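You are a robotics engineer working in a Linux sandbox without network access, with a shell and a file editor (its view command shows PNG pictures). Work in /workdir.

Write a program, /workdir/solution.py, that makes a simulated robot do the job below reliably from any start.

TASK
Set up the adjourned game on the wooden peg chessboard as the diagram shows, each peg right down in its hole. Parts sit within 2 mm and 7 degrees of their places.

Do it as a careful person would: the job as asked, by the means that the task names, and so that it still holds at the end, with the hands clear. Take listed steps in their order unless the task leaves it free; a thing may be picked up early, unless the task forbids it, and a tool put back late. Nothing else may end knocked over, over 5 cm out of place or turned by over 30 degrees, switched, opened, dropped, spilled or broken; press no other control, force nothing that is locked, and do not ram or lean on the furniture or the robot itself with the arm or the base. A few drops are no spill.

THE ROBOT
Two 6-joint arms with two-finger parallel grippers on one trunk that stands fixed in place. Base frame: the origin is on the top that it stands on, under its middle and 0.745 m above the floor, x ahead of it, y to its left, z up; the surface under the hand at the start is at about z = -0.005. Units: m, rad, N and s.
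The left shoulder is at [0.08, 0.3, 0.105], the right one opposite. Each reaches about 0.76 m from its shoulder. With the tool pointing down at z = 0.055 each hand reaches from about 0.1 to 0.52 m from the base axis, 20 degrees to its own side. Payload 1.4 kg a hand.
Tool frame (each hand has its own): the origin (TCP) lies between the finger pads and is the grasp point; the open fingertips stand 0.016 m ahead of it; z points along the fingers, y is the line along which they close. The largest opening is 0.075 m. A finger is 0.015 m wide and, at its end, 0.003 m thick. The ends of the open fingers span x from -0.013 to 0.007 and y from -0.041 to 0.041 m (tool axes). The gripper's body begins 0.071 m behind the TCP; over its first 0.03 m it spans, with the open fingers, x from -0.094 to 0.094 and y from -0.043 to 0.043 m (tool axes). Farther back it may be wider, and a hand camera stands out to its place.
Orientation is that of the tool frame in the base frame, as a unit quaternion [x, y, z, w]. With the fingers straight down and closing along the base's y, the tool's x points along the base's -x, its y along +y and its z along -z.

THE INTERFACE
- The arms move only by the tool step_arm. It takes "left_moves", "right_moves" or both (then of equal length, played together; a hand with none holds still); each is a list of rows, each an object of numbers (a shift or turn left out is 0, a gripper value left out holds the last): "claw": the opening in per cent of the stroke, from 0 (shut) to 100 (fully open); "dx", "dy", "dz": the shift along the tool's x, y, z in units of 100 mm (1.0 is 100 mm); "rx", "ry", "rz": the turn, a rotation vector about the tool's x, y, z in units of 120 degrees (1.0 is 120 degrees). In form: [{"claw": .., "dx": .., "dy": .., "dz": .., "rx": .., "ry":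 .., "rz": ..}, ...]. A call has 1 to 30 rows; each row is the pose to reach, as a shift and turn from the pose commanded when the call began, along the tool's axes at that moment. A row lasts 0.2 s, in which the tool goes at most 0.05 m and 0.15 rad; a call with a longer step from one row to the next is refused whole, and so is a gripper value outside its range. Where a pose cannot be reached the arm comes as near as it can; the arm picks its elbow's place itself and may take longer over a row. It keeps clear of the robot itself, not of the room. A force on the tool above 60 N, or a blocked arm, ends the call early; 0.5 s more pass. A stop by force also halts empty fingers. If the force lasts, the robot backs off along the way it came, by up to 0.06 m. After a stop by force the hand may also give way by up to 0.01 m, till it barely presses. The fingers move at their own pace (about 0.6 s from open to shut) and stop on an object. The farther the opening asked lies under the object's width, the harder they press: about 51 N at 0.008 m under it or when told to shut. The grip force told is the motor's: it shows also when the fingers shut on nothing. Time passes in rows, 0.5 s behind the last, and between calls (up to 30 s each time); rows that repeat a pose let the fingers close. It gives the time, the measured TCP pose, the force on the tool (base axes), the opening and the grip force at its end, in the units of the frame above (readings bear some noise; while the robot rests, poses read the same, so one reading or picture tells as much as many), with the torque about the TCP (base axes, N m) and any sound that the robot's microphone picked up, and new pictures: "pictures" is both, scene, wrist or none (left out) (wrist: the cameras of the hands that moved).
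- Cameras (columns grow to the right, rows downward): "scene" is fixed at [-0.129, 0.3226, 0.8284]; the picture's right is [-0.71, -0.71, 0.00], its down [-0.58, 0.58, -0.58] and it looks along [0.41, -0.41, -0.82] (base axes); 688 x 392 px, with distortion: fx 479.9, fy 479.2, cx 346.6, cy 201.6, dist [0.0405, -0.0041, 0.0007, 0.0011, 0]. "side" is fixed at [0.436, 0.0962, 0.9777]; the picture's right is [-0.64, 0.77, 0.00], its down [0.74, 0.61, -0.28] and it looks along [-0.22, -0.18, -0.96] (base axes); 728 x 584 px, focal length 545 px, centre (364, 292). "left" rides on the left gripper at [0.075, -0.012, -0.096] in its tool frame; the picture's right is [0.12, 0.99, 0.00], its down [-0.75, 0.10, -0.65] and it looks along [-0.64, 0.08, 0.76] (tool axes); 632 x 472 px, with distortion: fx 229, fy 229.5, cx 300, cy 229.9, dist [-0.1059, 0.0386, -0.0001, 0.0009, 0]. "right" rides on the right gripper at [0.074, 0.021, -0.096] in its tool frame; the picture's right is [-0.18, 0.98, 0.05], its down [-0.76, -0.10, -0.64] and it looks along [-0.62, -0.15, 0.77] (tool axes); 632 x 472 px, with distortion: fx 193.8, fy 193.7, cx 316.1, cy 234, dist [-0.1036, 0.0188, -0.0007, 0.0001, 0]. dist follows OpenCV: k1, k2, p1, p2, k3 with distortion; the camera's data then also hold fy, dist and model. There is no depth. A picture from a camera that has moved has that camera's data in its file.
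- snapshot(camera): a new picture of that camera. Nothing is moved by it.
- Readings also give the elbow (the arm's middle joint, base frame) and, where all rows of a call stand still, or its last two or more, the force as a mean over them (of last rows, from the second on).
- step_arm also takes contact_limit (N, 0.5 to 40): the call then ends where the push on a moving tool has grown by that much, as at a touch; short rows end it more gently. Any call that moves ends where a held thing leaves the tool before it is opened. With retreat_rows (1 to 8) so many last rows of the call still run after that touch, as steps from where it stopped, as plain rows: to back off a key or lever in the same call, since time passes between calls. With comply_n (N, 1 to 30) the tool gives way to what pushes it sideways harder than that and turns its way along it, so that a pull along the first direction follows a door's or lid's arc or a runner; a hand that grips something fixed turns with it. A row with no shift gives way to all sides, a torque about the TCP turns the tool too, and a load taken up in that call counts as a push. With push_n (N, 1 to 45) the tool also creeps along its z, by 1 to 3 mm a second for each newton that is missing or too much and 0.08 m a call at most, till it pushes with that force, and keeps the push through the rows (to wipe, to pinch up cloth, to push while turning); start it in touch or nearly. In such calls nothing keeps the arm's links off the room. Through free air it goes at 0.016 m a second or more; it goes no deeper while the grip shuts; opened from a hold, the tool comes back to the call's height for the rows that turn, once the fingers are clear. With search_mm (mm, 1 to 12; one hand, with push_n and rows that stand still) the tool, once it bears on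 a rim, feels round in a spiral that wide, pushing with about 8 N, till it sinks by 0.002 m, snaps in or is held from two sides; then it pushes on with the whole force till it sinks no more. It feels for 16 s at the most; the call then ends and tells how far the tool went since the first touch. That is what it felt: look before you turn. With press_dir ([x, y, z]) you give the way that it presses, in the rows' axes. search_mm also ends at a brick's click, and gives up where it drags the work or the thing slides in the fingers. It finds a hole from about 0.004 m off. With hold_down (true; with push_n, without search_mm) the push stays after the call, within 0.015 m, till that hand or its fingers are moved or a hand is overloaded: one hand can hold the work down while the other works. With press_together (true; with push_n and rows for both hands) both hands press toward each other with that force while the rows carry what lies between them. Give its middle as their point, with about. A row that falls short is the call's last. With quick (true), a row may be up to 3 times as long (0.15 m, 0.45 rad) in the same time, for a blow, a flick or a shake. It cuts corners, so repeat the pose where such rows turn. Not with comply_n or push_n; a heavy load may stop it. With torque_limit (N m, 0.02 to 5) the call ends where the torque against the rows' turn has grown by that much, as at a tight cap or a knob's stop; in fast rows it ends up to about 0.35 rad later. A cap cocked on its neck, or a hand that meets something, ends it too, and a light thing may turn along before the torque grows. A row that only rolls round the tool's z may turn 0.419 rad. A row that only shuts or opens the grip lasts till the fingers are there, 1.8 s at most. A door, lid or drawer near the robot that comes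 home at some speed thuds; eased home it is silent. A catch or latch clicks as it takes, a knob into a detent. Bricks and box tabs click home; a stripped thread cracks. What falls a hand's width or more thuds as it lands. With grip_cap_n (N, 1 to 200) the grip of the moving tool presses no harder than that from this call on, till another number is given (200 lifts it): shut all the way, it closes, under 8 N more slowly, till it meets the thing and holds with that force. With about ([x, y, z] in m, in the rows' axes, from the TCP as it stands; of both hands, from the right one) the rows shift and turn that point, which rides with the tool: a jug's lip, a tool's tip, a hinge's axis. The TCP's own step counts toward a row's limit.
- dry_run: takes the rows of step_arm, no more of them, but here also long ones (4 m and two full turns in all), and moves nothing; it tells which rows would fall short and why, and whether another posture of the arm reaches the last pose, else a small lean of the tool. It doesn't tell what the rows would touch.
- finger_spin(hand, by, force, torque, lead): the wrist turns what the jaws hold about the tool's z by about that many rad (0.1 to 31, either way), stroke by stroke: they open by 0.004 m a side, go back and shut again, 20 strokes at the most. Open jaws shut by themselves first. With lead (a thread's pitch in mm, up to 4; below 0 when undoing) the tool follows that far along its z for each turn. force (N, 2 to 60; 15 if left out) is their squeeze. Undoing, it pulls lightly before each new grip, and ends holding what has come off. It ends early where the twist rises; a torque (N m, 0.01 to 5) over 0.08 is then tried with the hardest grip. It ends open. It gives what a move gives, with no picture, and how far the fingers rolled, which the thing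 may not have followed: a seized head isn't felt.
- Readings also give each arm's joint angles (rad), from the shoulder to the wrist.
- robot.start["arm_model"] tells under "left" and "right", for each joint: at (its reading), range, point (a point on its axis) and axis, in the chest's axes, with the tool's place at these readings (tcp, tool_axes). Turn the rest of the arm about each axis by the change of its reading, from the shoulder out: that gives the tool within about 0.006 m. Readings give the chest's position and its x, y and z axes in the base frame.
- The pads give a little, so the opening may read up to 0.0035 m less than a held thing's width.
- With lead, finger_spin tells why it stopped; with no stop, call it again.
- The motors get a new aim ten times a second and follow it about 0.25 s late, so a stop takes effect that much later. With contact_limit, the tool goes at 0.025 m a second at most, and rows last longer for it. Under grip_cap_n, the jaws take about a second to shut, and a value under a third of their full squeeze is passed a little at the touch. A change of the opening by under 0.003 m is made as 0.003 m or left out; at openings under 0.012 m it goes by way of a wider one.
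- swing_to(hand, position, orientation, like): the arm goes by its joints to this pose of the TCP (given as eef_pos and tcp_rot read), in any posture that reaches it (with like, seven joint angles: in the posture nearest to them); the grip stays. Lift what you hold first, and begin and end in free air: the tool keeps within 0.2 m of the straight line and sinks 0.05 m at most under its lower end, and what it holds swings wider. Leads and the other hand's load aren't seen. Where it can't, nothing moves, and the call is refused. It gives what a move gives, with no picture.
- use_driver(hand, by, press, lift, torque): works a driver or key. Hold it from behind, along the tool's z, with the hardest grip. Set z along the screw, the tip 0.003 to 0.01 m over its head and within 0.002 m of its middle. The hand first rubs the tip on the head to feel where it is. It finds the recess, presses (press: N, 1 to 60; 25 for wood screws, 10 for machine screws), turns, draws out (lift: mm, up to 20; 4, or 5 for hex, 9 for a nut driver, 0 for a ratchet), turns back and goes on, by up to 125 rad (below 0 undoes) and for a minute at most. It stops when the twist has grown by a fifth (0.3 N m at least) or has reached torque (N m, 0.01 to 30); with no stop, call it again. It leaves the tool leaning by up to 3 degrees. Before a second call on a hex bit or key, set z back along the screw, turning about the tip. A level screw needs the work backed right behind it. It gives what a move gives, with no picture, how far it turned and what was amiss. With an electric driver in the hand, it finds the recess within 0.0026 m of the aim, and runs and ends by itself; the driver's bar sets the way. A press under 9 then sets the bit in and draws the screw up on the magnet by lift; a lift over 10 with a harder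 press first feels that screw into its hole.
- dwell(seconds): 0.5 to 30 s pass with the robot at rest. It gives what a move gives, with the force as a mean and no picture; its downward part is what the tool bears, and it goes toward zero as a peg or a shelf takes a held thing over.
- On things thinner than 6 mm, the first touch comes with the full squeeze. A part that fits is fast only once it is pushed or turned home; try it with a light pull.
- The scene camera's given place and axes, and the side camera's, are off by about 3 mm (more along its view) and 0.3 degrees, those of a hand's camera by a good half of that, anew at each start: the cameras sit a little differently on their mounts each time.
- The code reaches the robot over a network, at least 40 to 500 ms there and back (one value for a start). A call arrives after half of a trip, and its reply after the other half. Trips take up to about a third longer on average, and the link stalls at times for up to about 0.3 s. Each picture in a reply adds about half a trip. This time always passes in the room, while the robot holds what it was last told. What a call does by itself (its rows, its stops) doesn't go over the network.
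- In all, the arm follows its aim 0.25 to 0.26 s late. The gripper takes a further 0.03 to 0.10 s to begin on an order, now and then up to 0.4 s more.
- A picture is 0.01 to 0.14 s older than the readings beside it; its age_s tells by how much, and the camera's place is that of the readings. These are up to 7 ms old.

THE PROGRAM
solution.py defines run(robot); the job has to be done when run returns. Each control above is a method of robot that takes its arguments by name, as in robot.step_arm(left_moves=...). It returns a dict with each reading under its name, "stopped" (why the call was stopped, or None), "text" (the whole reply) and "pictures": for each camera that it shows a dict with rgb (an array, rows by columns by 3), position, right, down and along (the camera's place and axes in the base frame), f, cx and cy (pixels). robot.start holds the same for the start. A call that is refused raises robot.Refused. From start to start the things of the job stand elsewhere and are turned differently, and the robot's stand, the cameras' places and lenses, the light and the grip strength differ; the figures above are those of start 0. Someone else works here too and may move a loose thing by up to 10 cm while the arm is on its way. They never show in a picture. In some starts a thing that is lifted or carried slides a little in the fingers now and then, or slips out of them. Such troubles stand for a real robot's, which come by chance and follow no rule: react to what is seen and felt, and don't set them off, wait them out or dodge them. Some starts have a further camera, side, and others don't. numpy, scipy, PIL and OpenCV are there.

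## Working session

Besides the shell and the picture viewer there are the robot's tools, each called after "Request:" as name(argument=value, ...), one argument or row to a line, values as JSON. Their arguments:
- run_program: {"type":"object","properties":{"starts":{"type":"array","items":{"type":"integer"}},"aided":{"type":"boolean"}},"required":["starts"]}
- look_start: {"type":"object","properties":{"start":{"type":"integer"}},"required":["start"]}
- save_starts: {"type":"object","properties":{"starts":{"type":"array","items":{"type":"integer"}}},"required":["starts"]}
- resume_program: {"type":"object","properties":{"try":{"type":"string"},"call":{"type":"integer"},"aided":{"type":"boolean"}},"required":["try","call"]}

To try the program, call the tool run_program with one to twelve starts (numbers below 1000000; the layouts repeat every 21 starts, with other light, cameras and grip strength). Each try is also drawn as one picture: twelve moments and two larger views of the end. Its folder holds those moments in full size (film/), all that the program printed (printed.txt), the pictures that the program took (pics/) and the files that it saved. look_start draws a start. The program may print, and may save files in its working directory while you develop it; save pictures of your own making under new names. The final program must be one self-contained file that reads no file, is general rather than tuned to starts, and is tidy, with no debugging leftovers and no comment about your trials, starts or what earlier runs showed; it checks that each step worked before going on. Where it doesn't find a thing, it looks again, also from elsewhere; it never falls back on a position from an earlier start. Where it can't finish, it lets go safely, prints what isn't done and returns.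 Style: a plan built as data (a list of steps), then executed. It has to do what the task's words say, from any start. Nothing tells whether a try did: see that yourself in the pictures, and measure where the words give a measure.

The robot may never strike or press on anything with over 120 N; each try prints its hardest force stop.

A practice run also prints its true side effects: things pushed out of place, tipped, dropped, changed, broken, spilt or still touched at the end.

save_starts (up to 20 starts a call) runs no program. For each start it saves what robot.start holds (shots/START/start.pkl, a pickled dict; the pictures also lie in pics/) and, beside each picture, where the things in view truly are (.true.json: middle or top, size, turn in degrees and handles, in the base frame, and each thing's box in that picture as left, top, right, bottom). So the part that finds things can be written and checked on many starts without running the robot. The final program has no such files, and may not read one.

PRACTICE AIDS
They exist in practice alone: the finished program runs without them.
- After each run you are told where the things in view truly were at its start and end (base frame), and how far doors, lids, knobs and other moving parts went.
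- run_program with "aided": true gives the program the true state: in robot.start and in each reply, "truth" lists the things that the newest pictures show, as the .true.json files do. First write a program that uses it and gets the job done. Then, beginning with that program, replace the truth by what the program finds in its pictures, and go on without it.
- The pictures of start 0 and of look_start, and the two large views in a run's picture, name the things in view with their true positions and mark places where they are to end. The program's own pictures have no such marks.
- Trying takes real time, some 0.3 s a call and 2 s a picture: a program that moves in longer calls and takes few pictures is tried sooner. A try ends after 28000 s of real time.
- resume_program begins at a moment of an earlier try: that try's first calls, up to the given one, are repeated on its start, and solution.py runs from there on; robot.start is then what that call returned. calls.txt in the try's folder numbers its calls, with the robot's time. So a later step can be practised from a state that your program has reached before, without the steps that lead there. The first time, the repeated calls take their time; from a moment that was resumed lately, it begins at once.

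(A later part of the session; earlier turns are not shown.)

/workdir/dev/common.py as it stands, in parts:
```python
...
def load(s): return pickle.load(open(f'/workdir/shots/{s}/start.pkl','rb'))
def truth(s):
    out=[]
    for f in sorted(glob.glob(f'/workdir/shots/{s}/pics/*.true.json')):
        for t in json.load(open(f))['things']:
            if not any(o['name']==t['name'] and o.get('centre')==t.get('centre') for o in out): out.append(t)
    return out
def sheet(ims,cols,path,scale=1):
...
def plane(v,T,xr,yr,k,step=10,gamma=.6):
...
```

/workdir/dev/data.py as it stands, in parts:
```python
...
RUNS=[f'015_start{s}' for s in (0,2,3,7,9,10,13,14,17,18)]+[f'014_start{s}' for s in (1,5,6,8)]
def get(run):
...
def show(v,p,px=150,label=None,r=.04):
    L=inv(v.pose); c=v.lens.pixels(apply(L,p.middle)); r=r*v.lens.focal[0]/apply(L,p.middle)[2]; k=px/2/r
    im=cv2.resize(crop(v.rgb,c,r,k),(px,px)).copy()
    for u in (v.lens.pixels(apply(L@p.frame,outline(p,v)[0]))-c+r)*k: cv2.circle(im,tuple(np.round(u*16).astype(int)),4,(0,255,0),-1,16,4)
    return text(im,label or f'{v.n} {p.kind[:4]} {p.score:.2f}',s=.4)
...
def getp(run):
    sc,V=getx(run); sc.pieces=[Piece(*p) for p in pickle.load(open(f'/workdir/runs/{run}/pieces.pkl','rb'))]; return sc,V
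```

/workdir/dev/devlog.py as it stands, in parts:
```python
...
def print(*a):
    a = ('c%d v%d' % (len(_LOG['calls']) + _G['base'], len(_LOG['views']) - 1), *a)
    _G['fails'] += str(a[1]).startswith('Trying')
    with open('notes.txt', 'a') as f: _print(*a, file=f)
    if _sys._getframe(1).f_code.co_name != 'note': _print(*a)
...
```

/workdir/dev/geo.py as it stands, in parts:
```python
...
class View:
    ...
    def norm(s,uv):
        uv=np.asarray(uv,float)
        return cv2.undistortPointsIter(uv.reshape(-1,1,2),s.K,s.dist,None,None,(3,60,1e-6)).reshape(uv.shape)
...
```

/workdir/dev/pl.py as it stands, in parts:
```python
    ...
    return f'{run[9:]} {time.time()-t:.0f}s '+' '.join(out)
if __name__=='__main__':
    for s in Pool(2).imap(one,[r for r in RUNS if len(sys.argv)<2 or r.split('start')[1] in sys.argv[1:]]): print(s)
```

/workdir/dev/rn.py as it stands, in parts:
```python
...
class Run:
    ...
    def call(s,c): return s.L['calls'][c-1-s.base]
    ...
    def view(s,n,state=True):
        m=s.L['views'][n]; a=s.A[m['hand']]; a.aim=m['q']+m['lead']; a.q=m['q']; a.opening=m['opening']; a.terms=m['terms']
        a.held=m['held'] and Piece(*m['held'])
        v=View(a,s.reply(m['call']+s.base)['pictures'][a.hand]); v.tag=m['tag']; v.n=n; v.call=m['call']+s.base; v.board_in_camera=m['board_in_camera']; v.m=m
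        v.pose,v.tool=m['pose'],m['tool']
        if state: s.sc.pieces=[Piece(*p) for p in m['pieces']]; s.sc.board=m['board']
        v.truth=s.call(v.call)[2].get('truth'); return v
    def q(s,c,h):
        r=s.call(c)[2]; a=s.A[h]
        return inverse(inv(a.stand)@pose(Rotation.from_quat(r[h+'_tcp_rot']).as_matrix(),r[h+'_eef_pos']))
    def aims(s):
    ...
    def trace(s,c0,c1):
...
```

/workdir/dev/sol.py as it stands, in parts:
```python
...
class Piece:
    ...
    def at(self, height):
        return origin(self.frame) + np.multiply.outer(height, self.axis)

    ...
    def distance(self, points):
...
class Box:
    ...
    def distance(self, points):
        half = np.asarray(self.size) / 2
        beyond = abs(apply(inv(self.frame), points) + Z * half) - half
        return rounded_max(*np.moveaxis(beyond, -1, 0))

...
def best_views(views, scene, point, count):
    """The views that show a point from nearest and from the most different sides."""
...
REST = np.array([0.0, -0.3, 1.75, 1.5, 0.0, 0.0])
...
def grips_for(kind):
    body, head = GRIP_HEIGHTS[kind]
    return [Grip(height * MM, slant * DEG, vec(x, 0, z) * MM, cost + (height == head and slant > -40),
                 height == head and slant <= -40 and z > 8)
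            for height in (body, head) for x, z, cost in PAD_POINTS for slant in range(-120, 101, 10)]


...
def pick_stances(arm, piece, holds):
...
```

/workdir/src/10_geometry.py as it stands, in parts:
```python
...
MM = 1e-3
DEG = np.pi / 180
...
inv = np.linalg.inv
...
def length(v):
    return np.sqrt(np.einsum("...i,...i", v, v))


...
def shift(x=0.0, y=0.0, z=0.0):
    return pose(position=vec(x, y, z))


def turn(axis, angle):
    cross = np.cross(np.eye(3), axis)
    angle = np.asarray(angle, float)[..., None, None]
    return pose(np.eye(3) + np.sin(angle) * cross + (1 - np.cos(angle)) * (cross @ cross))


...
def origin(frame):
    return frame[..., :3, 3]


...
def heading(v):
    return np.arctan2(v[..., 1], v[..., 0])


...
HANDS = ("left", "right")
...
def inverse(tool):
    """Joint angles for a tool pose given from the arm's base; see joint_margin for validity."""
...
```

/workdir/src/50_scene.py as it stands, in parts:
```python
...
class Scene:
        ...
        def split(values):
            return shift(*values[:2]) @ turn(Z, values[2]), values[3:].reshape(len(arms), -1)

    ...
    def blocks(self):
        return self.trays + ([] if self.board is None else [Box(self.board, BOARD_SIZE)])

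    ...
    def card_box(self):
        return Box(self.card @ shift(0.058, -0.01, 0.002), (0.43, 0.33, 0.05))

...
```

View /workdir/v/a.png

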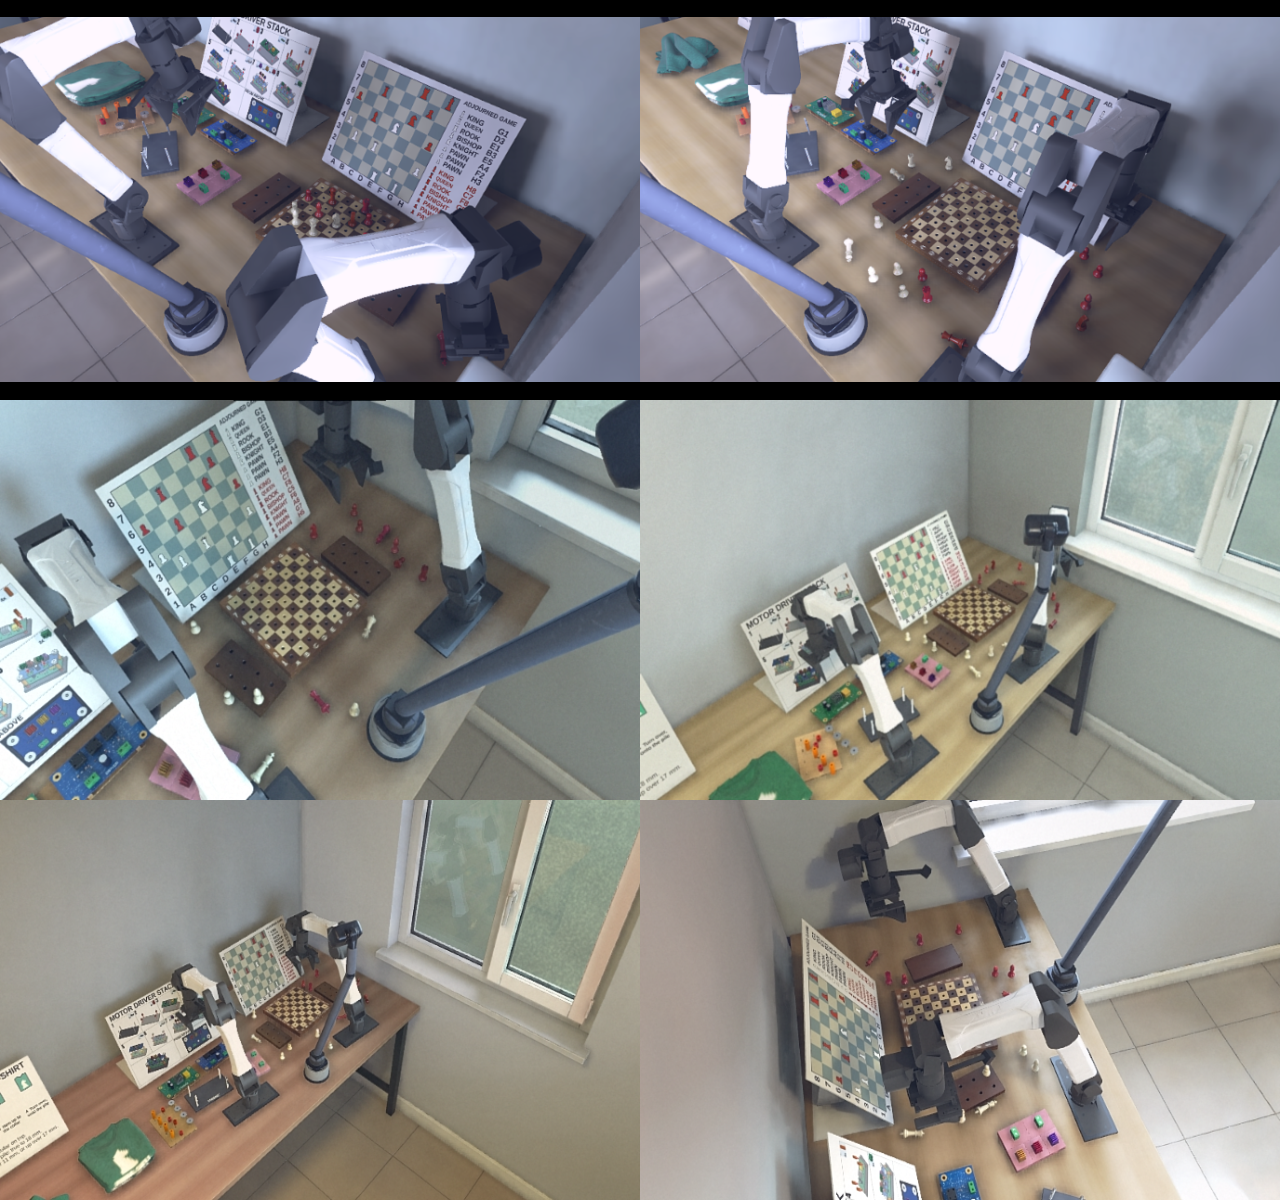

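```bash
cd /workdir; cd dev && cat common.py | head -40; python - <<'E'
from common import *
import numpy as np
for s in range(21):
    T=truth(s); b=[t for t in (T.values() if isinstance(T,dict) else T) if 'chessboard' in t['name']][0]
    st=load(s); print(s,b['centre'],b['yaw'],{k:np.round(p['position'],2).tolist() for k,p in st['pictures'].items() if k in('scene','side')})
E
```

```text
import pickle, json, glob, numpy as np, cv2
def load(s): return pickle.load(open(f'/workdir/shots/{s}/start.pkl','rb'))
def truth(s):
    out=[]
    for f in sorted(glob.glob(f'/workdir/shots/{s}/pics/*.true.json')):
        for t in json.load(open(f))['things']:
            if not any(o['name']==t['name'] and o.get('centre')==t.get('centre') for o in out): out.append(t)
    return out
def sheet(ims,cols,path,scale=1):
    h=max(i.shape[0] for i in ims); w=max(i.shape[1] for i in ims)
    rows=(len(ims)+cols-1)//cols
    S=np.zeros((rows*h,cols*w,3),np.uint8)
    for k,i in enumerate(ims):
        if i.ndim==2: i=np.dstack([i]*3)
        S[k//cols*h:k//cols*h+i.shape[0],k%cols*w:k%cols*w+i.shape[1]]=i
    if scale!=1: S=cv2.resize(S,None,fx=scale,fy=scale,interpolation=cv2.INTER_AREA if scale<1 else cv2.INTER_CUBIC)
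    cv2.imwrite(path,S[...,::-1])
def snaps(run,cam=None):
    L=pickle.load(open(f'/workdir/runs/{run}/log.pkl','rb'))
    return L[0][2],[(k['camera'],r['pictures'][k['camera']],r['last']) for n,k,r,*_ in L if n=='snapshot' and cam in(None,k['camera'])]
def crop(rgb,c,r,k,gamma=1):
    M=np.float32([[k,0,-(c[0]-r)*k],[0,k,-(c[1]-r)*k]])
    im=cv2.warpAffine(rgb,M,(int(2*r*k),int(2*r*k)),flags=cv2.INTER_CUBIC)
    return (255*(im/255.)**gamma).astype('u1')
def plane(v,T,xr,yr,k,step=10,gamma=.6):
    "picture on the plane z=0 of T; x right, y up; mm grid"
    X,Y=np.meshgrid(np.arange(xr[0],xr[1],1/k),np.arange(yr[1],yr[0],-1/k))
    P=np.dstack([X,Y,X*0])/1000@T[:3,:3].T+T[:3,3]; uv=v.project(P).astype('f4')
    im=(255*(cv2.remap(v.rgb,uv[...,0],uv[...,1],cv2.INTER_CUBIC)/255.)**gamma).astype('u1')
    for x in range(-(-xr[0]//step)*step,xr[1],step):
        cv2.putText(im,str(x),(int((x-xr[0])*k)-8,10),0,.33,(255,255,0),1,16)
        for y in range(-(-yr[0]//step)*step,yr[1],step):
            cv2.drawMarker(im,(int((x-xr[0])*k),int((yr[1]-y)*k)),(0,255,255),0,3)
    for y in range(-(-yr[0]//step)*step,yr[1],step): cv2.putText(im,str(y),(0,int((yr[1]-y)*k)+3),0,.33,(255,255,0),1,16)
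    return im
0 [0.334, -0.044, 0.006] -90.0 {'scene': [-0.13, 0.32, 0.83], 'side': [0.44, 0.1, 0.98]}
1 [0.309, -0.137, 0.008] -90.0 {'scene': [0.14, 0.6, 0.72], 'side': [0.23, -0.22, 1.4]}
2 [0.348, -0.081, 0.01] -98.0 {'scene': [-0.04, 0.83, 0.97], 'side': [0.13, 0.13, 1.03]}
3 [0.3, -0.04, 0.006] -96.0 {'scene': [-0.28, -0.42, 0.81], 'side': [-0.12, 0.14, 0.99]}
4 [0.325, -0.088, 0.011] -93.0 {'scene': [-0.45, 0.92, 1.31], 'side': [0.02, 0.13, 1.02]}
5 [0.345, 0.01, 0.005] -90.0 {'scene': [0.53, 0.79, 1.12], 'side': [0.01, -0.07, 1.07]}
6 [0.382, -0.333, 0.006] -87.0 {'scene': [-0.72, 0.82, 1.23], 'side': [-0.16, -0.24, 1.48]}
7 [0.341, -0.028, 0.01] -86.0 {'scene': [-0.14, 0.34, 0.84], 'side': [0.3, -0.05, 1.03]}
8 [0.273, -0.022, 0.008] 8.0 {'scene': [-0.1, 0.39, 0.83], 'side': [-0.07, 0.04, 1.33]}
9 [0.324, -0.013, 0.005] -96.0 {'scene': [-0.16, 0.9, 1.42], 'side': [0.01, 0.08, 0.99]}
10 [0.354, -0.082, 0.003] -91.0 {'scene': [-0.4, 0.83, 0.77], 'side': [0.08, 0.12, 1.04]}
11 [0.342, -0.045, 0.005] -90.0 {'scene': [-0.16, -0.43, 0.73], 'side': [0.13, 0.16, 0.95]}
12 [0.344, 0.005, 0.008] -91.0 {'scene': [-0.31, 0.48, 0.71], 'side': [-0.07, 0.02, 1.03]}
13 [0.338, -0.057, 0.004] -91.0 {'scene': [-0.26, 0.43, 0.76], 'side': [-0.21, 0.19, 1.32]}
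14 [0.333, -0.18, 0.003] -82.0 {'scene': [-1.08, 1.0, 1.52], 'side': [-0.09, -0.52, 1.36]}
15 [0.33, -0.041, 0.008] -85.0 {'scene': [-0.66, 0.88, 1.19], 'side': [-0.05, 0.09, 1.0]}
16 [0.309, -0.063, 0.009] -94.0 {'scene': [-0.12, 0.37, 0.84], 'side': [0.36, 0.03, 1.02]}
17 [0.312, -0.02, 0.006] -95.0 {'scene': [-0.26, 0.72, 1.08], 'side': [-0.02, 0.06, 1.06]}
18 [0.336, -0.082, 0.003] -87.0 {'scene': [0.08, 0.46, 0.89], 'side': [0.21, -0.17, 1.41]}
19 [0.318, -0.014, 0.005] -94.0 {'scene': [-0.35, 1.11, 1.15], 'side': [-0.02, 0.14, 0.98]}
20 [0.343, -0.096, 0.01] -97.0 {'scene': [-0.1, -0.0, 0.62], 'side': [0.28, 0.17, 1.06]}
```

```bash
cd /workdir/dev && cat > sill.py <<'E'
from common import *
import numpy as np,sys
class V:
    def __init__(s,p):
        s.p=p; s.rgb=p['rgb']; s.R=np.array([p['right'],p['down'],p['along']]); s.t=np.array(p['position'])
    def project(s,P):
        c=(P-s.t)@s.R.T; x,y=c[...,0]/c[...,2],c[...,1]/c[...,2]; d=s.p.get('dist') or [0]*5; r=x*x+y*y; k=1+d[0]*r+d[1]*r*r
        return np.stack([s.p['f']*x*k+s.p['cx'],s.p.get('fy',s.p['f'])*y*k+s.p['cy']],-1)
if __name__=='__main__':
  ims=[]
  for s in (0,1,4,5,8,9,13,14,18,19):
    T=truth(s); b=[t for t in T if 'chessboard' in t['name']][0]; st=load(s)
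    for c in ('scene','side'):
        F=np.eye(4); F[:3,3]=[0,b['centre'][1],b['centre'][2]-.011+.16]
        im=plane(V(st['pictures'][c]),F,(0,330),(-500,-300),1,50,.9).copy(); cv2.putText(im,f'{s}{c}',(200,190),0,.5,(255,0,0),1,16); ims.append(im)
  sheet(ims,4,'/workdir/v/a.png')
E
python sill.py
```

```text
Traceback (most recent call last):
  File "/workdir/dev/sill.py", line 15, in <module>
    im=plane(V(st['pictures'][c]),F,(0,330),(-500,-300),1,50,.9).copy(); cv2.putText(im,f'{s}{c}',(200,190),0,.5,(255,0,0),1,16); ims.append(im)
       ~~~~~^^^^^^^^^^^^^^^^^^^^^^^^^^^^^^^^^^^^^^^^^^^^^^^^^^^^
  File "/workdir/dev/common.py", line 28, in plane
    P=np.dstack([X,Y,X*0])/1000@T[:3,:3].T+T[:3,3]; uv=v.project(P).astype('f4')
                                                       ~~~~~~~~~^^^
  File "/workdir/dev/sill.py", line 7, in project
    c=(P-s.t)@s.R.T; x,y=c[...,0]/c[...,2],c[...,1]/c[...,2]; d=s.p.get('dist') or [0]*5; r=x*x+y*y; k=1+d[0]*r+d[1]*r*r
                                                                ^^^^^^^^^^^^^^^^^^^^^^^^
ValueError: The truth value of an array with more than one element is ambiguous. Use a.any() or a.all()
```

View /workdir/v/a.png

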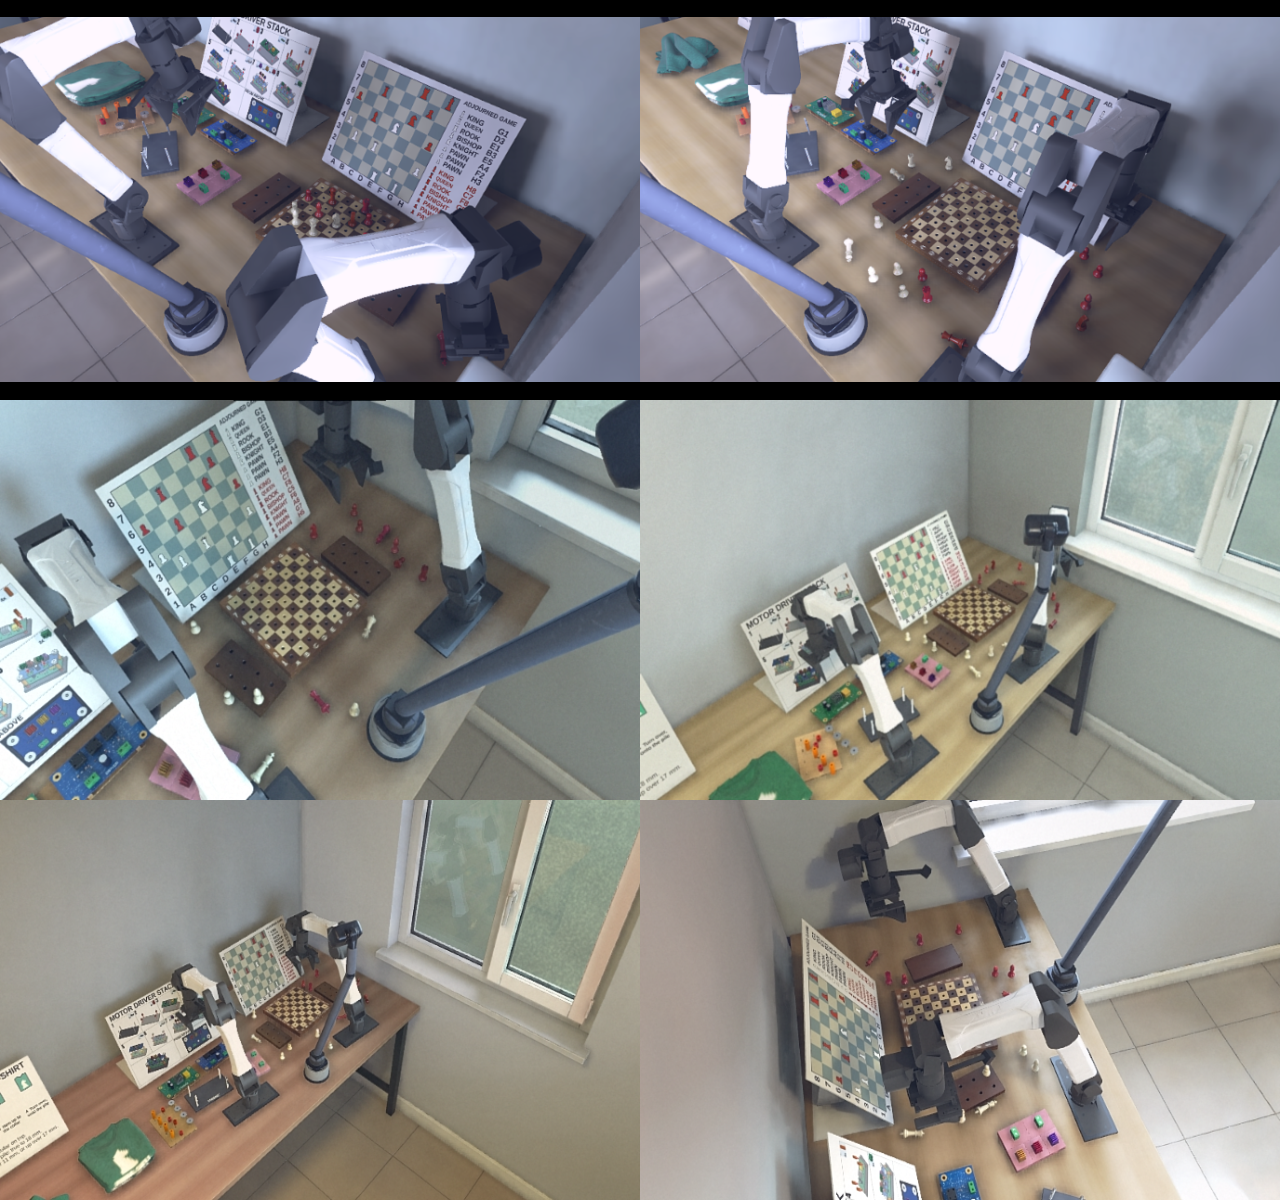

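```bash
cd /workdir/dev && sed -i "s/d=s.p.get('dist') or \[0\]\*5/d=s.p.get('dist'); d=[0]*5 if d is None else d/; s#v/a.png#v/sill.png#" sill.py && python sill.py && echo ok
```

```text
ok
```

View /workdir/v/sill.png

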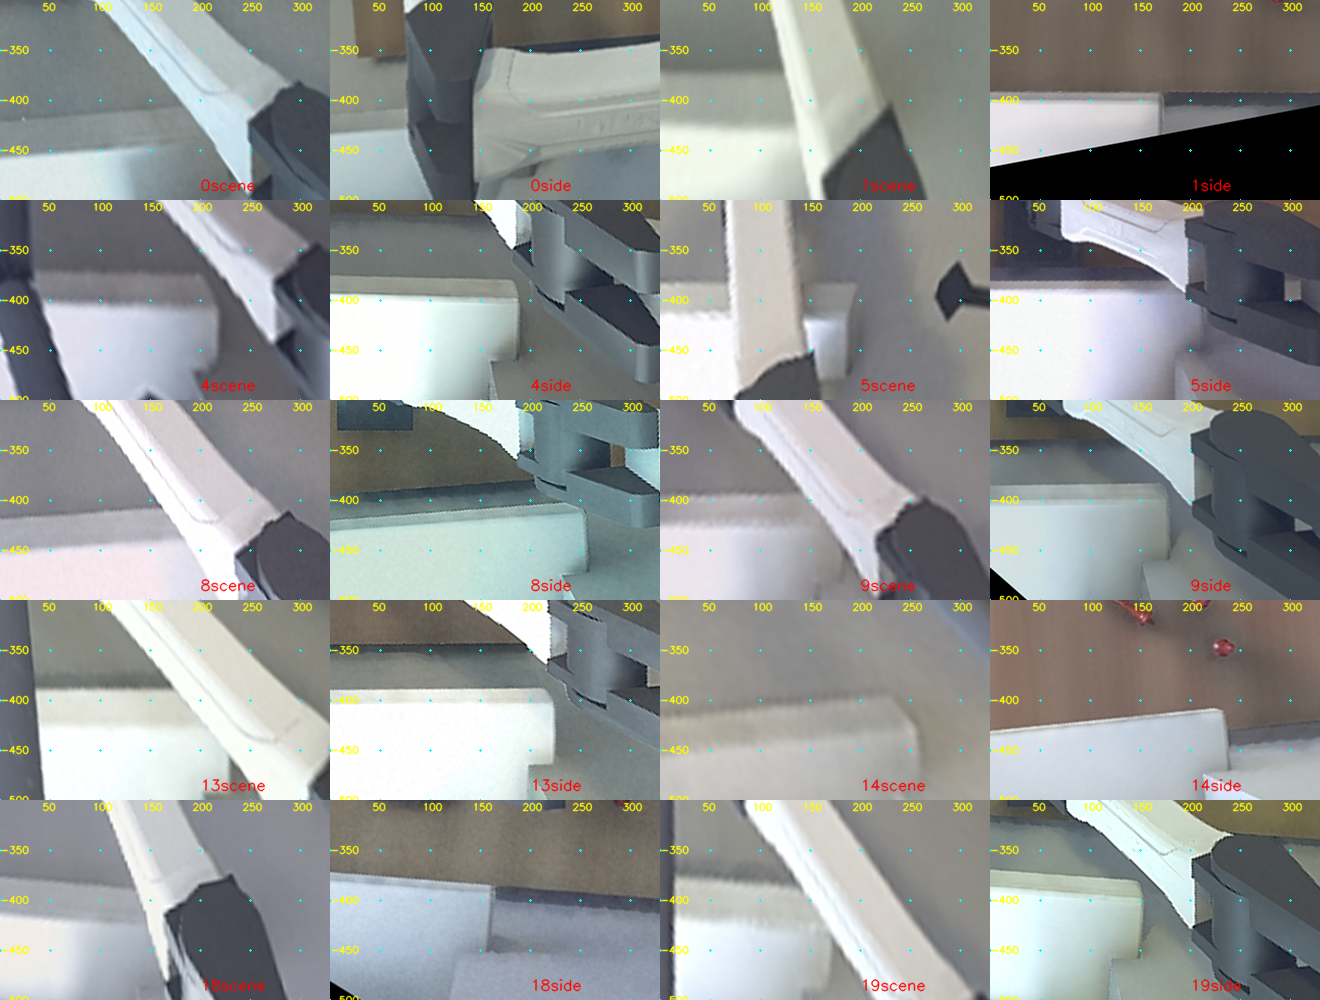

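```bash
cd /workdir/dev && cat data.py pl.py && cat > sill2.py <<'E'
from sill import V
from common import *
from data import *
ims=[]
for r in RUNS:
    s=int(r.split('start')[1]); d=get(r); sc=d[0] if isinstance(d,tuple) else d
    T=truth(s); b=[t for t in T if 'chessboard' in t['name']][0]; st=load(s)
    k=np.round((heading(sc.board[:3,0])-b['yaw']*DEG)/(np.pi/2)); W=sc.board@turn(Z,-k*np.pi/2)@inv(shift(*b['centre'][:2],b['centre'][2]+.011)@turn(Z,b['yaw']*DEG))
    C=inv(W)@sc.card; yaw=heading(C[:3,0])+np.pi/2
    print(r,np.round(origin(C)/MM),round(yaw/DEG,1),np.round((origin(C)-b['centre'])/MM))
    F=shift(C[0,3],C[1,3],b['centre'][2]-.011+.18)@turn(Z,yaw)
    im=plane(V(st['pictures']['side']),F,(-550,-220),(-550,-350),1,50,.9).copy(); cv2.putText(im,f'{s}',(200,190),0,.5,(255,0,0),1,16); ims.append(im)
sheet(ims,4,'/workdir/v/sill.png')
E
python sill2.py
```

```text
"loads a logged run as View objects of the current code"
import pickle,copy,numpy as np,cv2,glob,time
from common import sheet,crop,truth
import sol as S
from sol import *
np.set_printoptions(precision=1,suppress=True,linewidth=200)
class _R:
    def __init__(s,L): s.start=L['start']; s.c=iter(L['calls'])
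    def __getattr__(s,n): return lambda **k: next(s.c)[2]
def loadrun(run):
    L=pickle.load(open(f'/workdir/runs/{run}/log.pkl','rb')); sc=Scene(); r=_R(L); sc.board=L['board']; sc.card=L['card']
    sc.arms=[Arm(r,h,sc) for h in HANDS]; A=dict(zip(HANDS,sc.arms)); V=[]
    for a in sc.arms: a.terms=L['terms'][a.hand]
    for m in L['views']:
        a=A[m['hand']]; a.aim=m['q']+m['lead']; a.q=m['q']; a.opening=m['opening']
        v=View(a,L['calls'][m['call']-1][2]['pictures'][a.hand]); v.tag=m['tag']; v.n=m['n']; v.call=m['call']; v.board_in_camera=m['board_in_camera']; v.then=m['pose']; V.append(v)
    for a in sc.arms: a.q=a.aim=REST
    sc.log=L
    return sc,V
def text(im,t,p=(4,14),s=.5): cv2.putText(im,str(t),p,0,s,(255,255,0),1,16); return im
def recal(sc,V,n=99):
    "redo all looks with the current code"
    sc.board=None; sc.anchored=False; L=sc.log
    for a in sc.arms: a.terms=a.terms*0; a.sightings=[]
    out=[]
    for v in V[:n]:
        a=v.arm; a.aim=v.q+v.lead; a.opening=v.opening
        class R: snapshot=staticmethod(lambda camera:L['calls'][v.call-1][2])
        a.robot=R; sc.anchored=v.tag not in('search','board'); w=a.look(); w.tag,w.n,w.call=v.tag,v.n,v.call; out.append(w)
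    for w in out: w.refresh()
    for a in sc.arms: a.q=a.aim=REST
    return out
RUNS=[f'015_start{s}' for s in (0,2,3,7,9,10,13,14,17,18)]+[f'014_start{s}' for s in (1,5,6,8)]
def get(run):
    import os
    f=f'/workdir/runs/{run}/recal.pkl'
    sc,V=loadrun(run)
    if run.startswith('014'):
        if not os.path.exists(f):
            W=recal(sc,V); pickle.dump((sc.board,[a.terms for a in sc.arms],[w.board_in_camera for w in W]),open(f,'wb'))
        sc.board,T,B=pickle.load(open(f,'rb'))
        for a,t in zip(sc.arms,T): a.terms=t
        for v,b in zip(V,B): v.board_in_camera=b; v.refresh()
    return sc,V
def getx(run):
    "with trays and the true pieces"
    import os
    sc,V=get(run); f=f'/workdir/runs/{run}/trays.pkl'
    if not os.path.exists(f):
        G=grid(np.arange(0.04,0.6,.0015),sc.board[1,3]+np.arange(-.43,.50,.0015))
        pickle.dump([(b.frame,b.size) for b in find_trays(V,G,[Box(sc.board,BOARD_SIZE)]+POLE+ARM_STANDS)],open(f,'wb'))
    sc.trays=[Box(b[0],FOAM_SIZE if b[1][0]<.14 else RACK_SIZE) for b in pickle.load(open(f,'rb'))]
    return sc,V
def align(sc,T):
    "true things in the program's world: (colour,kind,centre,tilt,yaw)"
    b=[t for t in T if 'chessboard' in t['name']][0]; B=shift(*b['centre'][:2],b['centre'][2]+.011)@turn(Z,b['yaw']*DEG)
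    k=np.round((heading(sc.board[:3,0])-b['yaw']*DEG)/(np.pi/2)); W=sc.board@turn(Z,-k*np.pi/2)@inv(B)
    return [(t['name'].split()[0],t['name'].split()[2],apply(W,t['centre']),t['tilt'],t['yaw']) for t in T if ' peg ' in t['name'] and 'board' not in t['name']]
def show(v,p,px=150,label=None,r=.04):
    L=inv(v.pose); c=v.lens.pixels(apply(L,p.middle)); r=r*v.lens.focal[0]/apply(L,p.middle)[2]; k=px/2/r
    im=cv2.resize(crop(v.rgb,c,r,k),(px,px)).copy()
    for u in (v.lens.pixels(apply(L@p.frame,outline(p,v)[0]))-c+r)*k: cv2.circle(im,tuple(np.round(u*16).astype(int)),4,(0,255,0),-1,16,4)
    return text(im,label or f'{v.n} {p.kind[:4]} {p.score:.2f}',s=.4)
SOUGHT=[(c,k) for c in COLOURS for k in ('pawn','pawn')+KINDS]
POS={('abcdefgh'.index(s[1]),int(s[2])-1):(c,dict(K='king',Q='queen',R='rook',B='bishop',N='knight',P='pawn')[s[0]]) for c,l in(('cream','Kg1 Qd3 Re1 Bb3 Ne5 Pa4 Pf2 Ph3'),('red','Kh8 Qc7 Rf8 Bc5 Nf6 Pa6 Pg7 Ph5')) for s in l.split()}
def getp(run):
    sc,V=getx(run); sc.pieces=[Piece(*p) for p in pickle.load(open(f'/workdir/runs/{run}/pieces.pkl','rb'))]; return sc,V
import os; os.environ['OPENBLAS_NUM_THREADS']='1'
from data import *
import sys
from multiprocessing import Pool
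def one(run):
    sc,V=getp(run); t=time.time(); sq=list(POS); out=[]
    r,c=linear_sum_assignment([[length(p.middle-origin(sc.hole(s)))**2+9*(POS[s]!=(p.colour,p.kind)) for s in sq] for p in sc.pieces])
    for i,j in sorted(zip(r,c),key=lambda a:(not sc.pieces[a[0]].upright,HEIGHT[sc.pieces[a[0]].kind])):
        p=sc.pieces[i]; s=p.colour[0]+p.kind[:2]
        for _ in range(3):
            m=plan_move(sc,p,sq[j])
            if m is None: s+=':NONE'; break
            s+=':%s%.0f'%(m.arm.hand[0].upper(),m.cost)+('s' if m.swing_to is not None else '')+('(p%.0f g%.0f o%.0f)'%(m.pick.cost,m.grip.cost,m.pick.opening*1e3) if m.pick.cost+m.grip.cost>5 else '')
            if length(origin(m.places[0])-origin(sc.hole(sq[j])))<1e-4: break
            p.frame=put_stances(m.arm,p,m.places,[(m.grip if m.swing_to is None else replace(m.grip,slant=m.swing_to)).tool])[0].frame
        p.frame=sc.hole(sq[j])
        if m is None or m.cost>4 or _: out.append(s)
    return f'{run[9:]} {time.time()-t:.0f}s '+' '.join(out)
if __name__=='__main__':
    for s in Pool(2).imap(one,[r for r in RUNS if len(sys.argv)<2 or r.split('start')[1] in sys.argv[1:]]): print(s)
015_start0 [563.  10. 136.] 2.8 [229.  54. 130.]
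015_start2 [615.  12. 139.] -3.6 [267.  93. 129.]
015_start3 [559.  62. 136.] -13.2 [259. 102. 130.]
015_start7 [594.  40. 139.] 4.8 [253.  68. 129.]
015_start9 [560. -24. 134.] -4.2 [236. -11. 129.]
015_start10 [587.  54. 133.] -4.4 [233. 136. 130.]
015_start13 [600. -16. 134.] 2.2 [262.  41. 130.]
015_start14 [ 565. -112.  132.] 7.5 [232.  68. 129.]
015_start17 [555.  47. 136.] -2.1 [243.  67. 130.]
015_start18 [598. -16. 132.] -6.4 [262.  66. 129.]
014_start1 [567.  -8. 138.] -3.2 [258. 129. 130.]
014_start5 [600. 100. 134.] -3.1 [255.  90. 129.]
014_start6 [ 596. -207.  135.] 4.0 [214. 126. 129.]
014_start8 [596. 106. 138.] 2.2 [323. 128. 130.]
```

```bash
cd /workdir/dev && cat > kn.py <<'E'
from rn import *
R=Run('018_start2')
R.trace(408,413)
v=R.view(73); sc=R.sc
p=[p for p in sc.pieces if str(p)=='red knight'][0]
print(np.round(p.frame*[100,100,100,1000]),p.score, 'card dist',sc.card_box().distance(p.middle)/MM)
for a in sc.arms: a.q=a.aim=REST
g=grips_for('knight'); S_=pick_stances(R.A['right'],p,[x.tool for x in g]); print(sorted(round(s.cost,1) for s in S_)[:5])
ims=[show(R.view(n,False),p,220) for n in range(67,73)]
v=R.view(66); q=[p for p in sc.pieces if str(p)=='red knight'][0]; ims.append(show(v,q,220))
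sheet(ims,4,'/workdir/v/kn.png')
E
python kn.py
```

```text
408 step_ r 2 p [ 478 -228   47] q [ 15  49 152  80  10  34] lag [  2 -15 -13   8  11   1] F [-1  0 -1] w25 
409 step_ r 1 p [ 482 -229   42] q [ 14  49 154  77  11  35] lag [-6 10  4 -1  6  6] F [-2  0  0] w25 
410 step_ r 1 p [ 482 -232   37] q [ 14  50 155  75  10  35] lag [-2 10  9 -9 -8  2] F [ 0 -1  1] w25 
411 step_ r 2 p [ 482 -233   36] q [ 14  50 155  75  10  35] lag [-3  9  4 -3 -4  2] F [ 0 -1  1] w9 
412 step_ r 3 p [ 479 -233   52] q [ 14  49 150  82  10  35] lag [ -4 -17 -14  10  -4   3] F [ 1  0 -1] w9 
413 step_ r 7 p [ 479 -233  133] q [ 14  46 122 112   9  35] lag [0 0 0 0 0 0] F [-1  0 -2] w0 stopped in row 7 (right hand): the held 
[[ -76.   15.   63.  476.]
 [  64.    4.   77. -220.]
 [  10.   99.  -13.   11.]
 [   0.    0.    0. 1000.]] 0.3718488684648841 card dist 22.809855467251282
[np.float64(inf), np.float64(inf), np.float64(inf), np.float64(inf), np.float64(inf)]
```

View /workdir/v/kn.png

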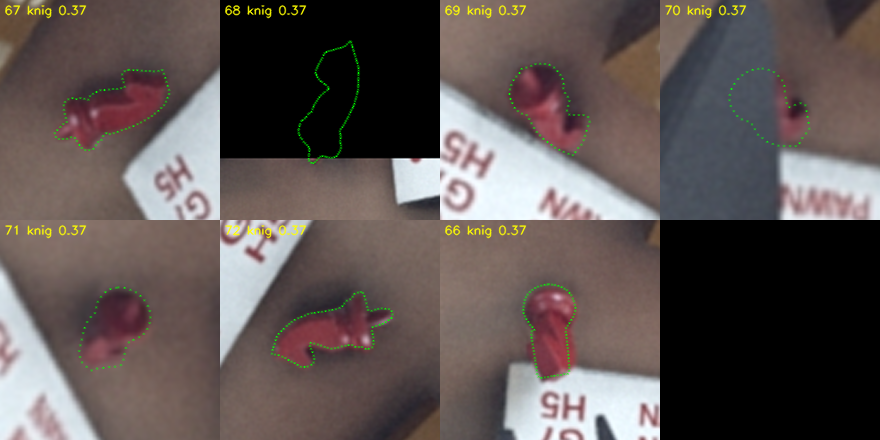

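```bash
cd /workdir && grep -h -A3 "MOVE.*knight" runs/018_*/notes.txt | cut -c1-130
```

```text
c392 v61 MOVE cream knight e5 left cost 0.8 h33 slant-10 pad [-1.  7.] open 25   at [357.8 275.8  22.9]
c399 v62   pick cream knight score 0.47>0.62 d [ 0.7 -2.1 -0.1] err[ 3.  -1.  -1.2] tilt 1/0
c404 v62   grip [-0.1  0.5 -0.3] 9.0
c410 v63   held score 0.62 dtip [-0.8  0.2 -1.1] sl -9 w 9.0 err[ 0.8 -0.6 -0.7] tilt 2/1
--
c427 v65 MOVE red knight f6 right cost 0.8 h33 slant-20 pad [-1.  7.] open 25   at [ 438.5 -208.1   22.7]
c434 v66   pick red knight score 0.47>0.49 d [ 0.   0.6 -0.2] err[-0.4  0.8 -1.5] tilt 2/0
c442 v66   grip [-2.7 -0.2 -3. ] 9.0
c448 v67   held score 0.56 dtip [-3.8  0.3 -0.3] sl -16 w 9.0 err[ 0.6  0.1 -0.3] tilt 4/3
--
c376 v65 MOVE cream knight e5 left cost 1.8 h33 slant-10 pad [-1.  7.] open 25   at [482.4 119.3  23.7]
c383 v66   pick cream knight score 0.55>0.59 d [ 0.3 -0.5 -0.1] err[ 0.1 -0.4 -0.4] tilt 0/0
c388 v66   grip [0.4 1.1 0.4] 8.8
c394 v67   held score 0.67 dtip [-1.3 -0.3 -0.1] sl -8 w 8.8 err[ 0.5 -0.3 -1.1] tilt 7/4
--
c411 v69 MOVE red knight f6 right cost 0.1 h33 slant-10 pad [-1.  7.] open 25   at [ 273.7 -367.    22.1]
c418 v70   pick red knight score 0.39>0.52 d [ 0.8 -0.9 -0. ] err[-0.1 -2.  -2. ] tilt 1/0
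c426 v70   grip [-0.6  0.1 -1. ] 8.8
c432 v71   held score 0.59 dtip [ 1.  -0.   1.9] sl -10 w 8.8 err[ 1.   0.7 -0.8] tilt 1/1
--
c360 v61 MOVE cream knight e5 right cost 1.0 h33 slant-10 pad [-1.  7.] open 25   at [175.4 154.6  22.9]
c367 v62   pick cream knight score 0.50>0.71 d [0.1 2.9 0.1] err[1.  3.4 0. ] tilt 1/0
c378 v62   grip [1.2 0.  0.2] 8.8
c384 v63   held score 0.61 dtip [-1.6  0.4 -3.6] sl -9 w 8.8 err[ 1.8  0.5 -1.4] tilt 1/1
--
c398 v65 MOVE red knight f6 right cost 1.0 h33 slant-20 pad [-1.  7.] open 25   at [ 481.6 -229.6   22. ]
c403 v66   pick red knight score 0.37>0.51 d [ 1.1  1.  -0.1] err[ 0.6 -0.6 -1.1] tilt 0/0
c411 v66   grip [ 0.9  1.8 -0.5] 8.8
c413 v66 Trying anew: stopped in row 7 (right hand): the held thing left the tool; the commanded pose is now the measured one
```

```bash
cd /workdir/dev && cat > kn.py <<'E'
from data import *
sc,V=getp('014_start1')
p=[p for p in sc.pieces if str(p)=='red knight'][0]
print(np.round(inv(sc.board)@p.frame*[100,100,100,1000]),p.score, p.middle/MM, heading(sc.board[:3,0])/DEG)
for b in sc.blocks(): print(b.size/MM,np.round((inv(sc.board)@b.frame)[:2,[0,3]]*[100,1000]).tolist(),b.distance(p.at(np.array([0,.01,.02,.03,.04,.047])))/MM)
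print([ (str(o),round(length(o.middle-p.middle)/MM)) for o in sc.pieces if length(o.middle-p.middle)<.15])
ims=[show(v,p,300,r=.05) for v in best_views(V,sc,p.middle,4)]
for s in (1,22,1000,1001):
    print(s,[(t['centre'],t['tilt'],t['yaw']) for t in truth(s) if 'red peg knight' in t['name'] or 'board' in t['name']])
sheet(ims,4,'/workdir/v/kn.png')
E
python kn.py; tail -5 ../runs/018_start2/printed.txt
```

```text
[[  99.  -10.    5. -132.]
 [   3.  -20.  -98.   50.]
 [  11.   97.  -20.  -10.]
 [   0.    0.    0. 1000.]] 0.5157970924606694 [ 278.6 -265.1    7.1] 88.98012569788081
[156.  80.  14.] [[-0.0, 192.0], [100.0, 11.0]] [283.9 283.4 282.9 282.4 281.9 281.5]
[132.  96.  14.] [[-0.0, 342.0], [100.0, 51.0]] [425.3 424.7 424.2 423.7 423.2 422.8]
[156.  80.  14.] [[-0.0, -192.0], [100.0, 10.0]] [20.1 20.6 21.1 21.7 22.2 22.5]
[236. 236.  22.] [[100.0, 0.0], [0.0, 0.0]] [13.6 13.1 12.6 12.1 11.5 11.2]
[('red rook', 136), ('red knight', 0), ('red queen', 142)]
1 [([0.309, -0.137, 0.008], 0, -90.0), ([0.281, -0.267, 0.004], 97, 92.0)]
22 [([0.309, -0.137, 0.008], 0, -90.0), ([0.282, -0.277, 0.005], 96, 11.0)]
1000 [([0.338, -0.057, 0.004], 0, -91.0), ([0.089, -0.119, 0.017], 0, 48.0)]
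1001 [([0.333, -0.18, 0.003], 0, -82.0), ([0.463, -0.42, 0.016], 0, 89.0)]
c413 v66 Trying anew: stopped in row 7 (right hand): the held thing left the tool; the commanded pose is now the measured one
c797 v116 open [(5, 5)]
c819 v122 open [(5, 5)]
c821 v122 real 1123 cpu 160
```

View /workdir/v/kn.png

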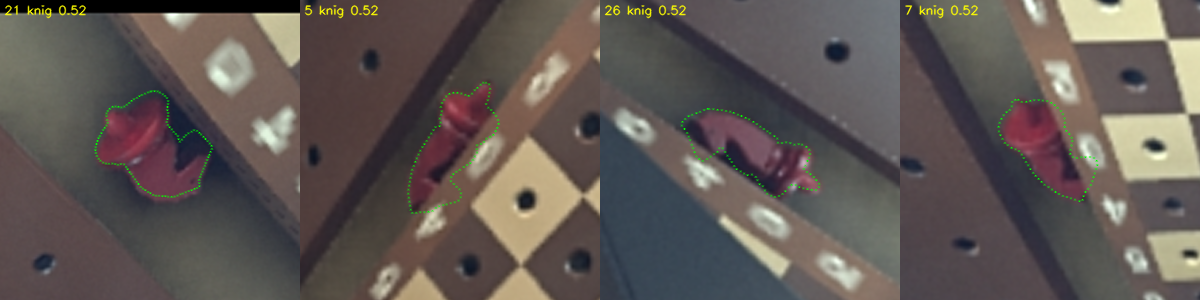

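```bash
cd /workdir/dev && python - <<'E'
from common import *
for g in ((1,22),(0,21,42),(8,29,50),(13,1000),(14,1001,77777),(5,5003),(11,500000),(0,999999)):
    TT=[sorted(truth(s),key=lambda t:t['name']) for s in g]; print(g,[s%21 for s in g])
    for t in TT[0]:
        o=[min((u for u in T if u['name']==t['name']),key=lambda u:np.linalg.norm(np.subtract(u['centre'],t['centre'])),default=None) for T in TT[1:]]
        if any(u and (np.linalg.norm(np.subtract(u['centre'],t['centre'])[:2])>.002 or abs(u['tilt']-t['tilt'])>3 or abs(u['yaw']-t['yaw'])>5) for u in o): print('  ',t['name'],[(u['centre'][:2],u['tilt'],u['yaw']) for u in [t]+o if u])
E
```

```text
(1, 22) [1, 1]
   cream peg king [([0.146, -0.199], 94, -143.0), ([0.148, -0.201], 94, -142.0)]
   cream peg queen [([0.423, 0.067], 93, -13.0), ([0.41, 0.07], 93, -5.0)]
   red peg king [([0.383, -0.41], 94, 150.0), ([0.382, -0.412], 94, 151.0)]
   red peg knight [([0.281, -0.267], 97, 92.0), ([0.282, -0.277], 96, 11.0)]
   red peg queen [([0.144, -0.3], 93, 143.0), ([0.145, -0.298], 93, 143.0)]
(0, 21, 42) [0, 0, 0]
   cream peg king [([0.129, 0.223], 94, 7.0), ([0.134, 0.222], 94, 9.0), ([0.134, 0.223], 94, 9.0)]
   cream peg queen [([0.177, -0.125], 93, -157.0), ([0.178, -0.126], 93, -158.0), ([0.177, -0.123], 93, -158.0)]
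   red peg king [([0.321, -0.34], 94, -169.0), ([0.321, -0.341], 94, -170.0), ([0.321, -0.342], 94, -169.0)]
   red peg pawn [([0.237, -0.304], 99, 1.0), ([0.235, -0.303], 99, -4.0), ([0.242, -0.301], 99, 4.0)]
   red peg queen [([0.139, 0.065], 93, 84.0), ([0.137, 0.066], 93, 83.0), ([0.139, 0.065], 93, 84.0)]
(8, 29, 50) [8, 8, 8]
   cream peg bishop [([0.273, 0.237], 97, 9.0), ([0.27, 0.233], 97, 11.0), ([0.269, 0.235], 97, 12.0)]
   cream peg king [([0.445, -0.011], 94, -30.0), ([0.442, -0.016], 94, -30.0), ([0.442, -0.015], 94, -30.0)]
   cream peg queen [([0.447, 0.184], 93, 90.0), ([0.447, 0.184], 93, 90.0), ([0.444, 0.184], 93, 90.0)]
   red peg king [([0.203, -0.214], 94, -124.0), ([0.2, -0.213], 94, -125.0), ([0.201, -0.214], 94, -124.0)]
   red peg queen [([0.174, -0.294], 93, 2.0), ([0.175, -0.292], 93, 4.0), ([0.174, -0.291], 93, 2.0)]
(13, 1000) [13, 13]
   cream peg king [([0.313, 0.073], 57, -18.0), ([0.316, 0.076], 59, -19.0)]
   cream peg queen [([0.169, -0.009], 93, -11.0), ([0.171, -0.005], 93, -11.0)]
   red peg queen [([0.263, -0.301], 93, -57.0), ([0.265, -0.301], 93, -57.0)]
(14, 1001, 77777) [14, 14, 14]
   cream peg king [([0.318, 0.08], 94, -81.0), ([0.317, 0.08], 94, -81.0), ([0.314, 0.08], 94, -81.0)]
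   cream peg queen [([0.083, -0.074], 93, -147.0), ([0.082, -0.073], 93, -147.0), ([0.079, -0.069], 93, -147.0)]
   red peg king [([0.168, -0.483], 94, -124.0), ([0.166, -0.482], 94, -125.0), ([0.165, -0.482], 94, -125.0)]
   red peg queen [([0.16, -0.305], 93, 152.0), ([0.161, -0.303], 93, 152.0), ([0.162, -0.3], 93, 152.0)]
(5, 5003) [5, 5]
   cream peg king [([0.305, 0.272], 94, -77.0), ([0.303, 0.272], 94, -77.0)]
   cream peg queen [([0.496, 0.288], 93, -104.0), ([0.498, 0.288], 93, -104.0)]
(11, 500000) [11, 11]
   cream peg king [([0.132, 0.125], 94, -41.0), ([0.13, 0.123], 94, -40.0)]
   cream peg queen [([0.374, 0.219], 93, -10.0), ([0.379, 0.222], 93, -13.0)]
(0, 999999) [0, 0]
   cream peg king [([0.129, 0.223], 94, 7.0), ([0.134, 0.221], 94, 8.0)]
   red peg pawn [([0.237, -0.304], 99, 1.0), ([0.24, -0.304], 99, 3.0)]
   red peg queen [([0.139, 0.065], 93, 84.0), ([0.136, 0.066], 93, 83.0)]
```

```bash
cd /workdir/dev && cat ed.py && python - <<'E'
from rn import *
for r in ('018_start0','018_start2','018_start11','018_start14'):
    R=Run(r); AA=R.aims(); out=[]
    for c in sorted(AA):
        n,k,rep=R.call(c)[:3]
        if n!='step_arm': continue
        h=[h for h in HANDS if h+'_moves' in k][0]; a=R.A[h]; lag=inverse(inv(a.stand)@AA[c][h])-R.q(c,h)
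        out.append((c,int(abs(lag).max()*1e3),int(length(np.array(rep[h+'_force'])))))
    print(r,[o for o in out if o[1]>45 or o[2]>9])
E
```

```text
import glob
def sub(a,b,n=1):
    hits=[f for f in glob.glob('/workdir/src/*.py') if a in open(f).read()]
    assert len(hits)==1,(len(hits),a[:80])
    s=open(hits[0]).read(); assert s.count(a)==n,(s.count(a),a[:80]); open(hits[0],'w').write(s.replace(a,b))
def span(a,z,b):
    "replace from a up to (not including) z; z None = to the end of the file"
    hits=[f for f in glob.glob('/workdir/src/*.py') if a in open(f).read()]
    assert len(hits)==1,(len(hits),a[:80])
    s=open(hits[0]).read(); assert s.count(a)==1,a; i=s.index(a); j=len(s) if z is None else s.index(z,i+1); open(hits[0],'w').write(s[:i]+b+s[j:])
018_start0 [(229, 54, 9), (387, 48, 8), (489, 57, 10), (521, 34, 10), (547, 55, 2), (548, 68, 2), (617, 55, 11), (742, 55, 2)]
018_start2 [(188, 53, 10), (227, 55, 12), (245, 57, 2), (317, 50, 10), (336, 68, 2), (355, 43, 10), (363, 51, 2), (535, 54, 1)]
018_start11 [(148, 52, 10), (183, 55, 11), (216, 52, 12), (402, 49, 4), (479, 58, 9), (564, 53, 12), (661, 51, 2), (662, 52, 1), (712, 97, 5), (734, 177, 31), (736, 238, 42), (737, 251, 40), (738, 266, 24), (739, 283, 26), (740, 291, 27), (741, 261, 21), (742, 274, 24), (743, 296, 28)]
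018_start14 [(244, 52, 10), (277, 55, 11), (307, 52, 12)]
```

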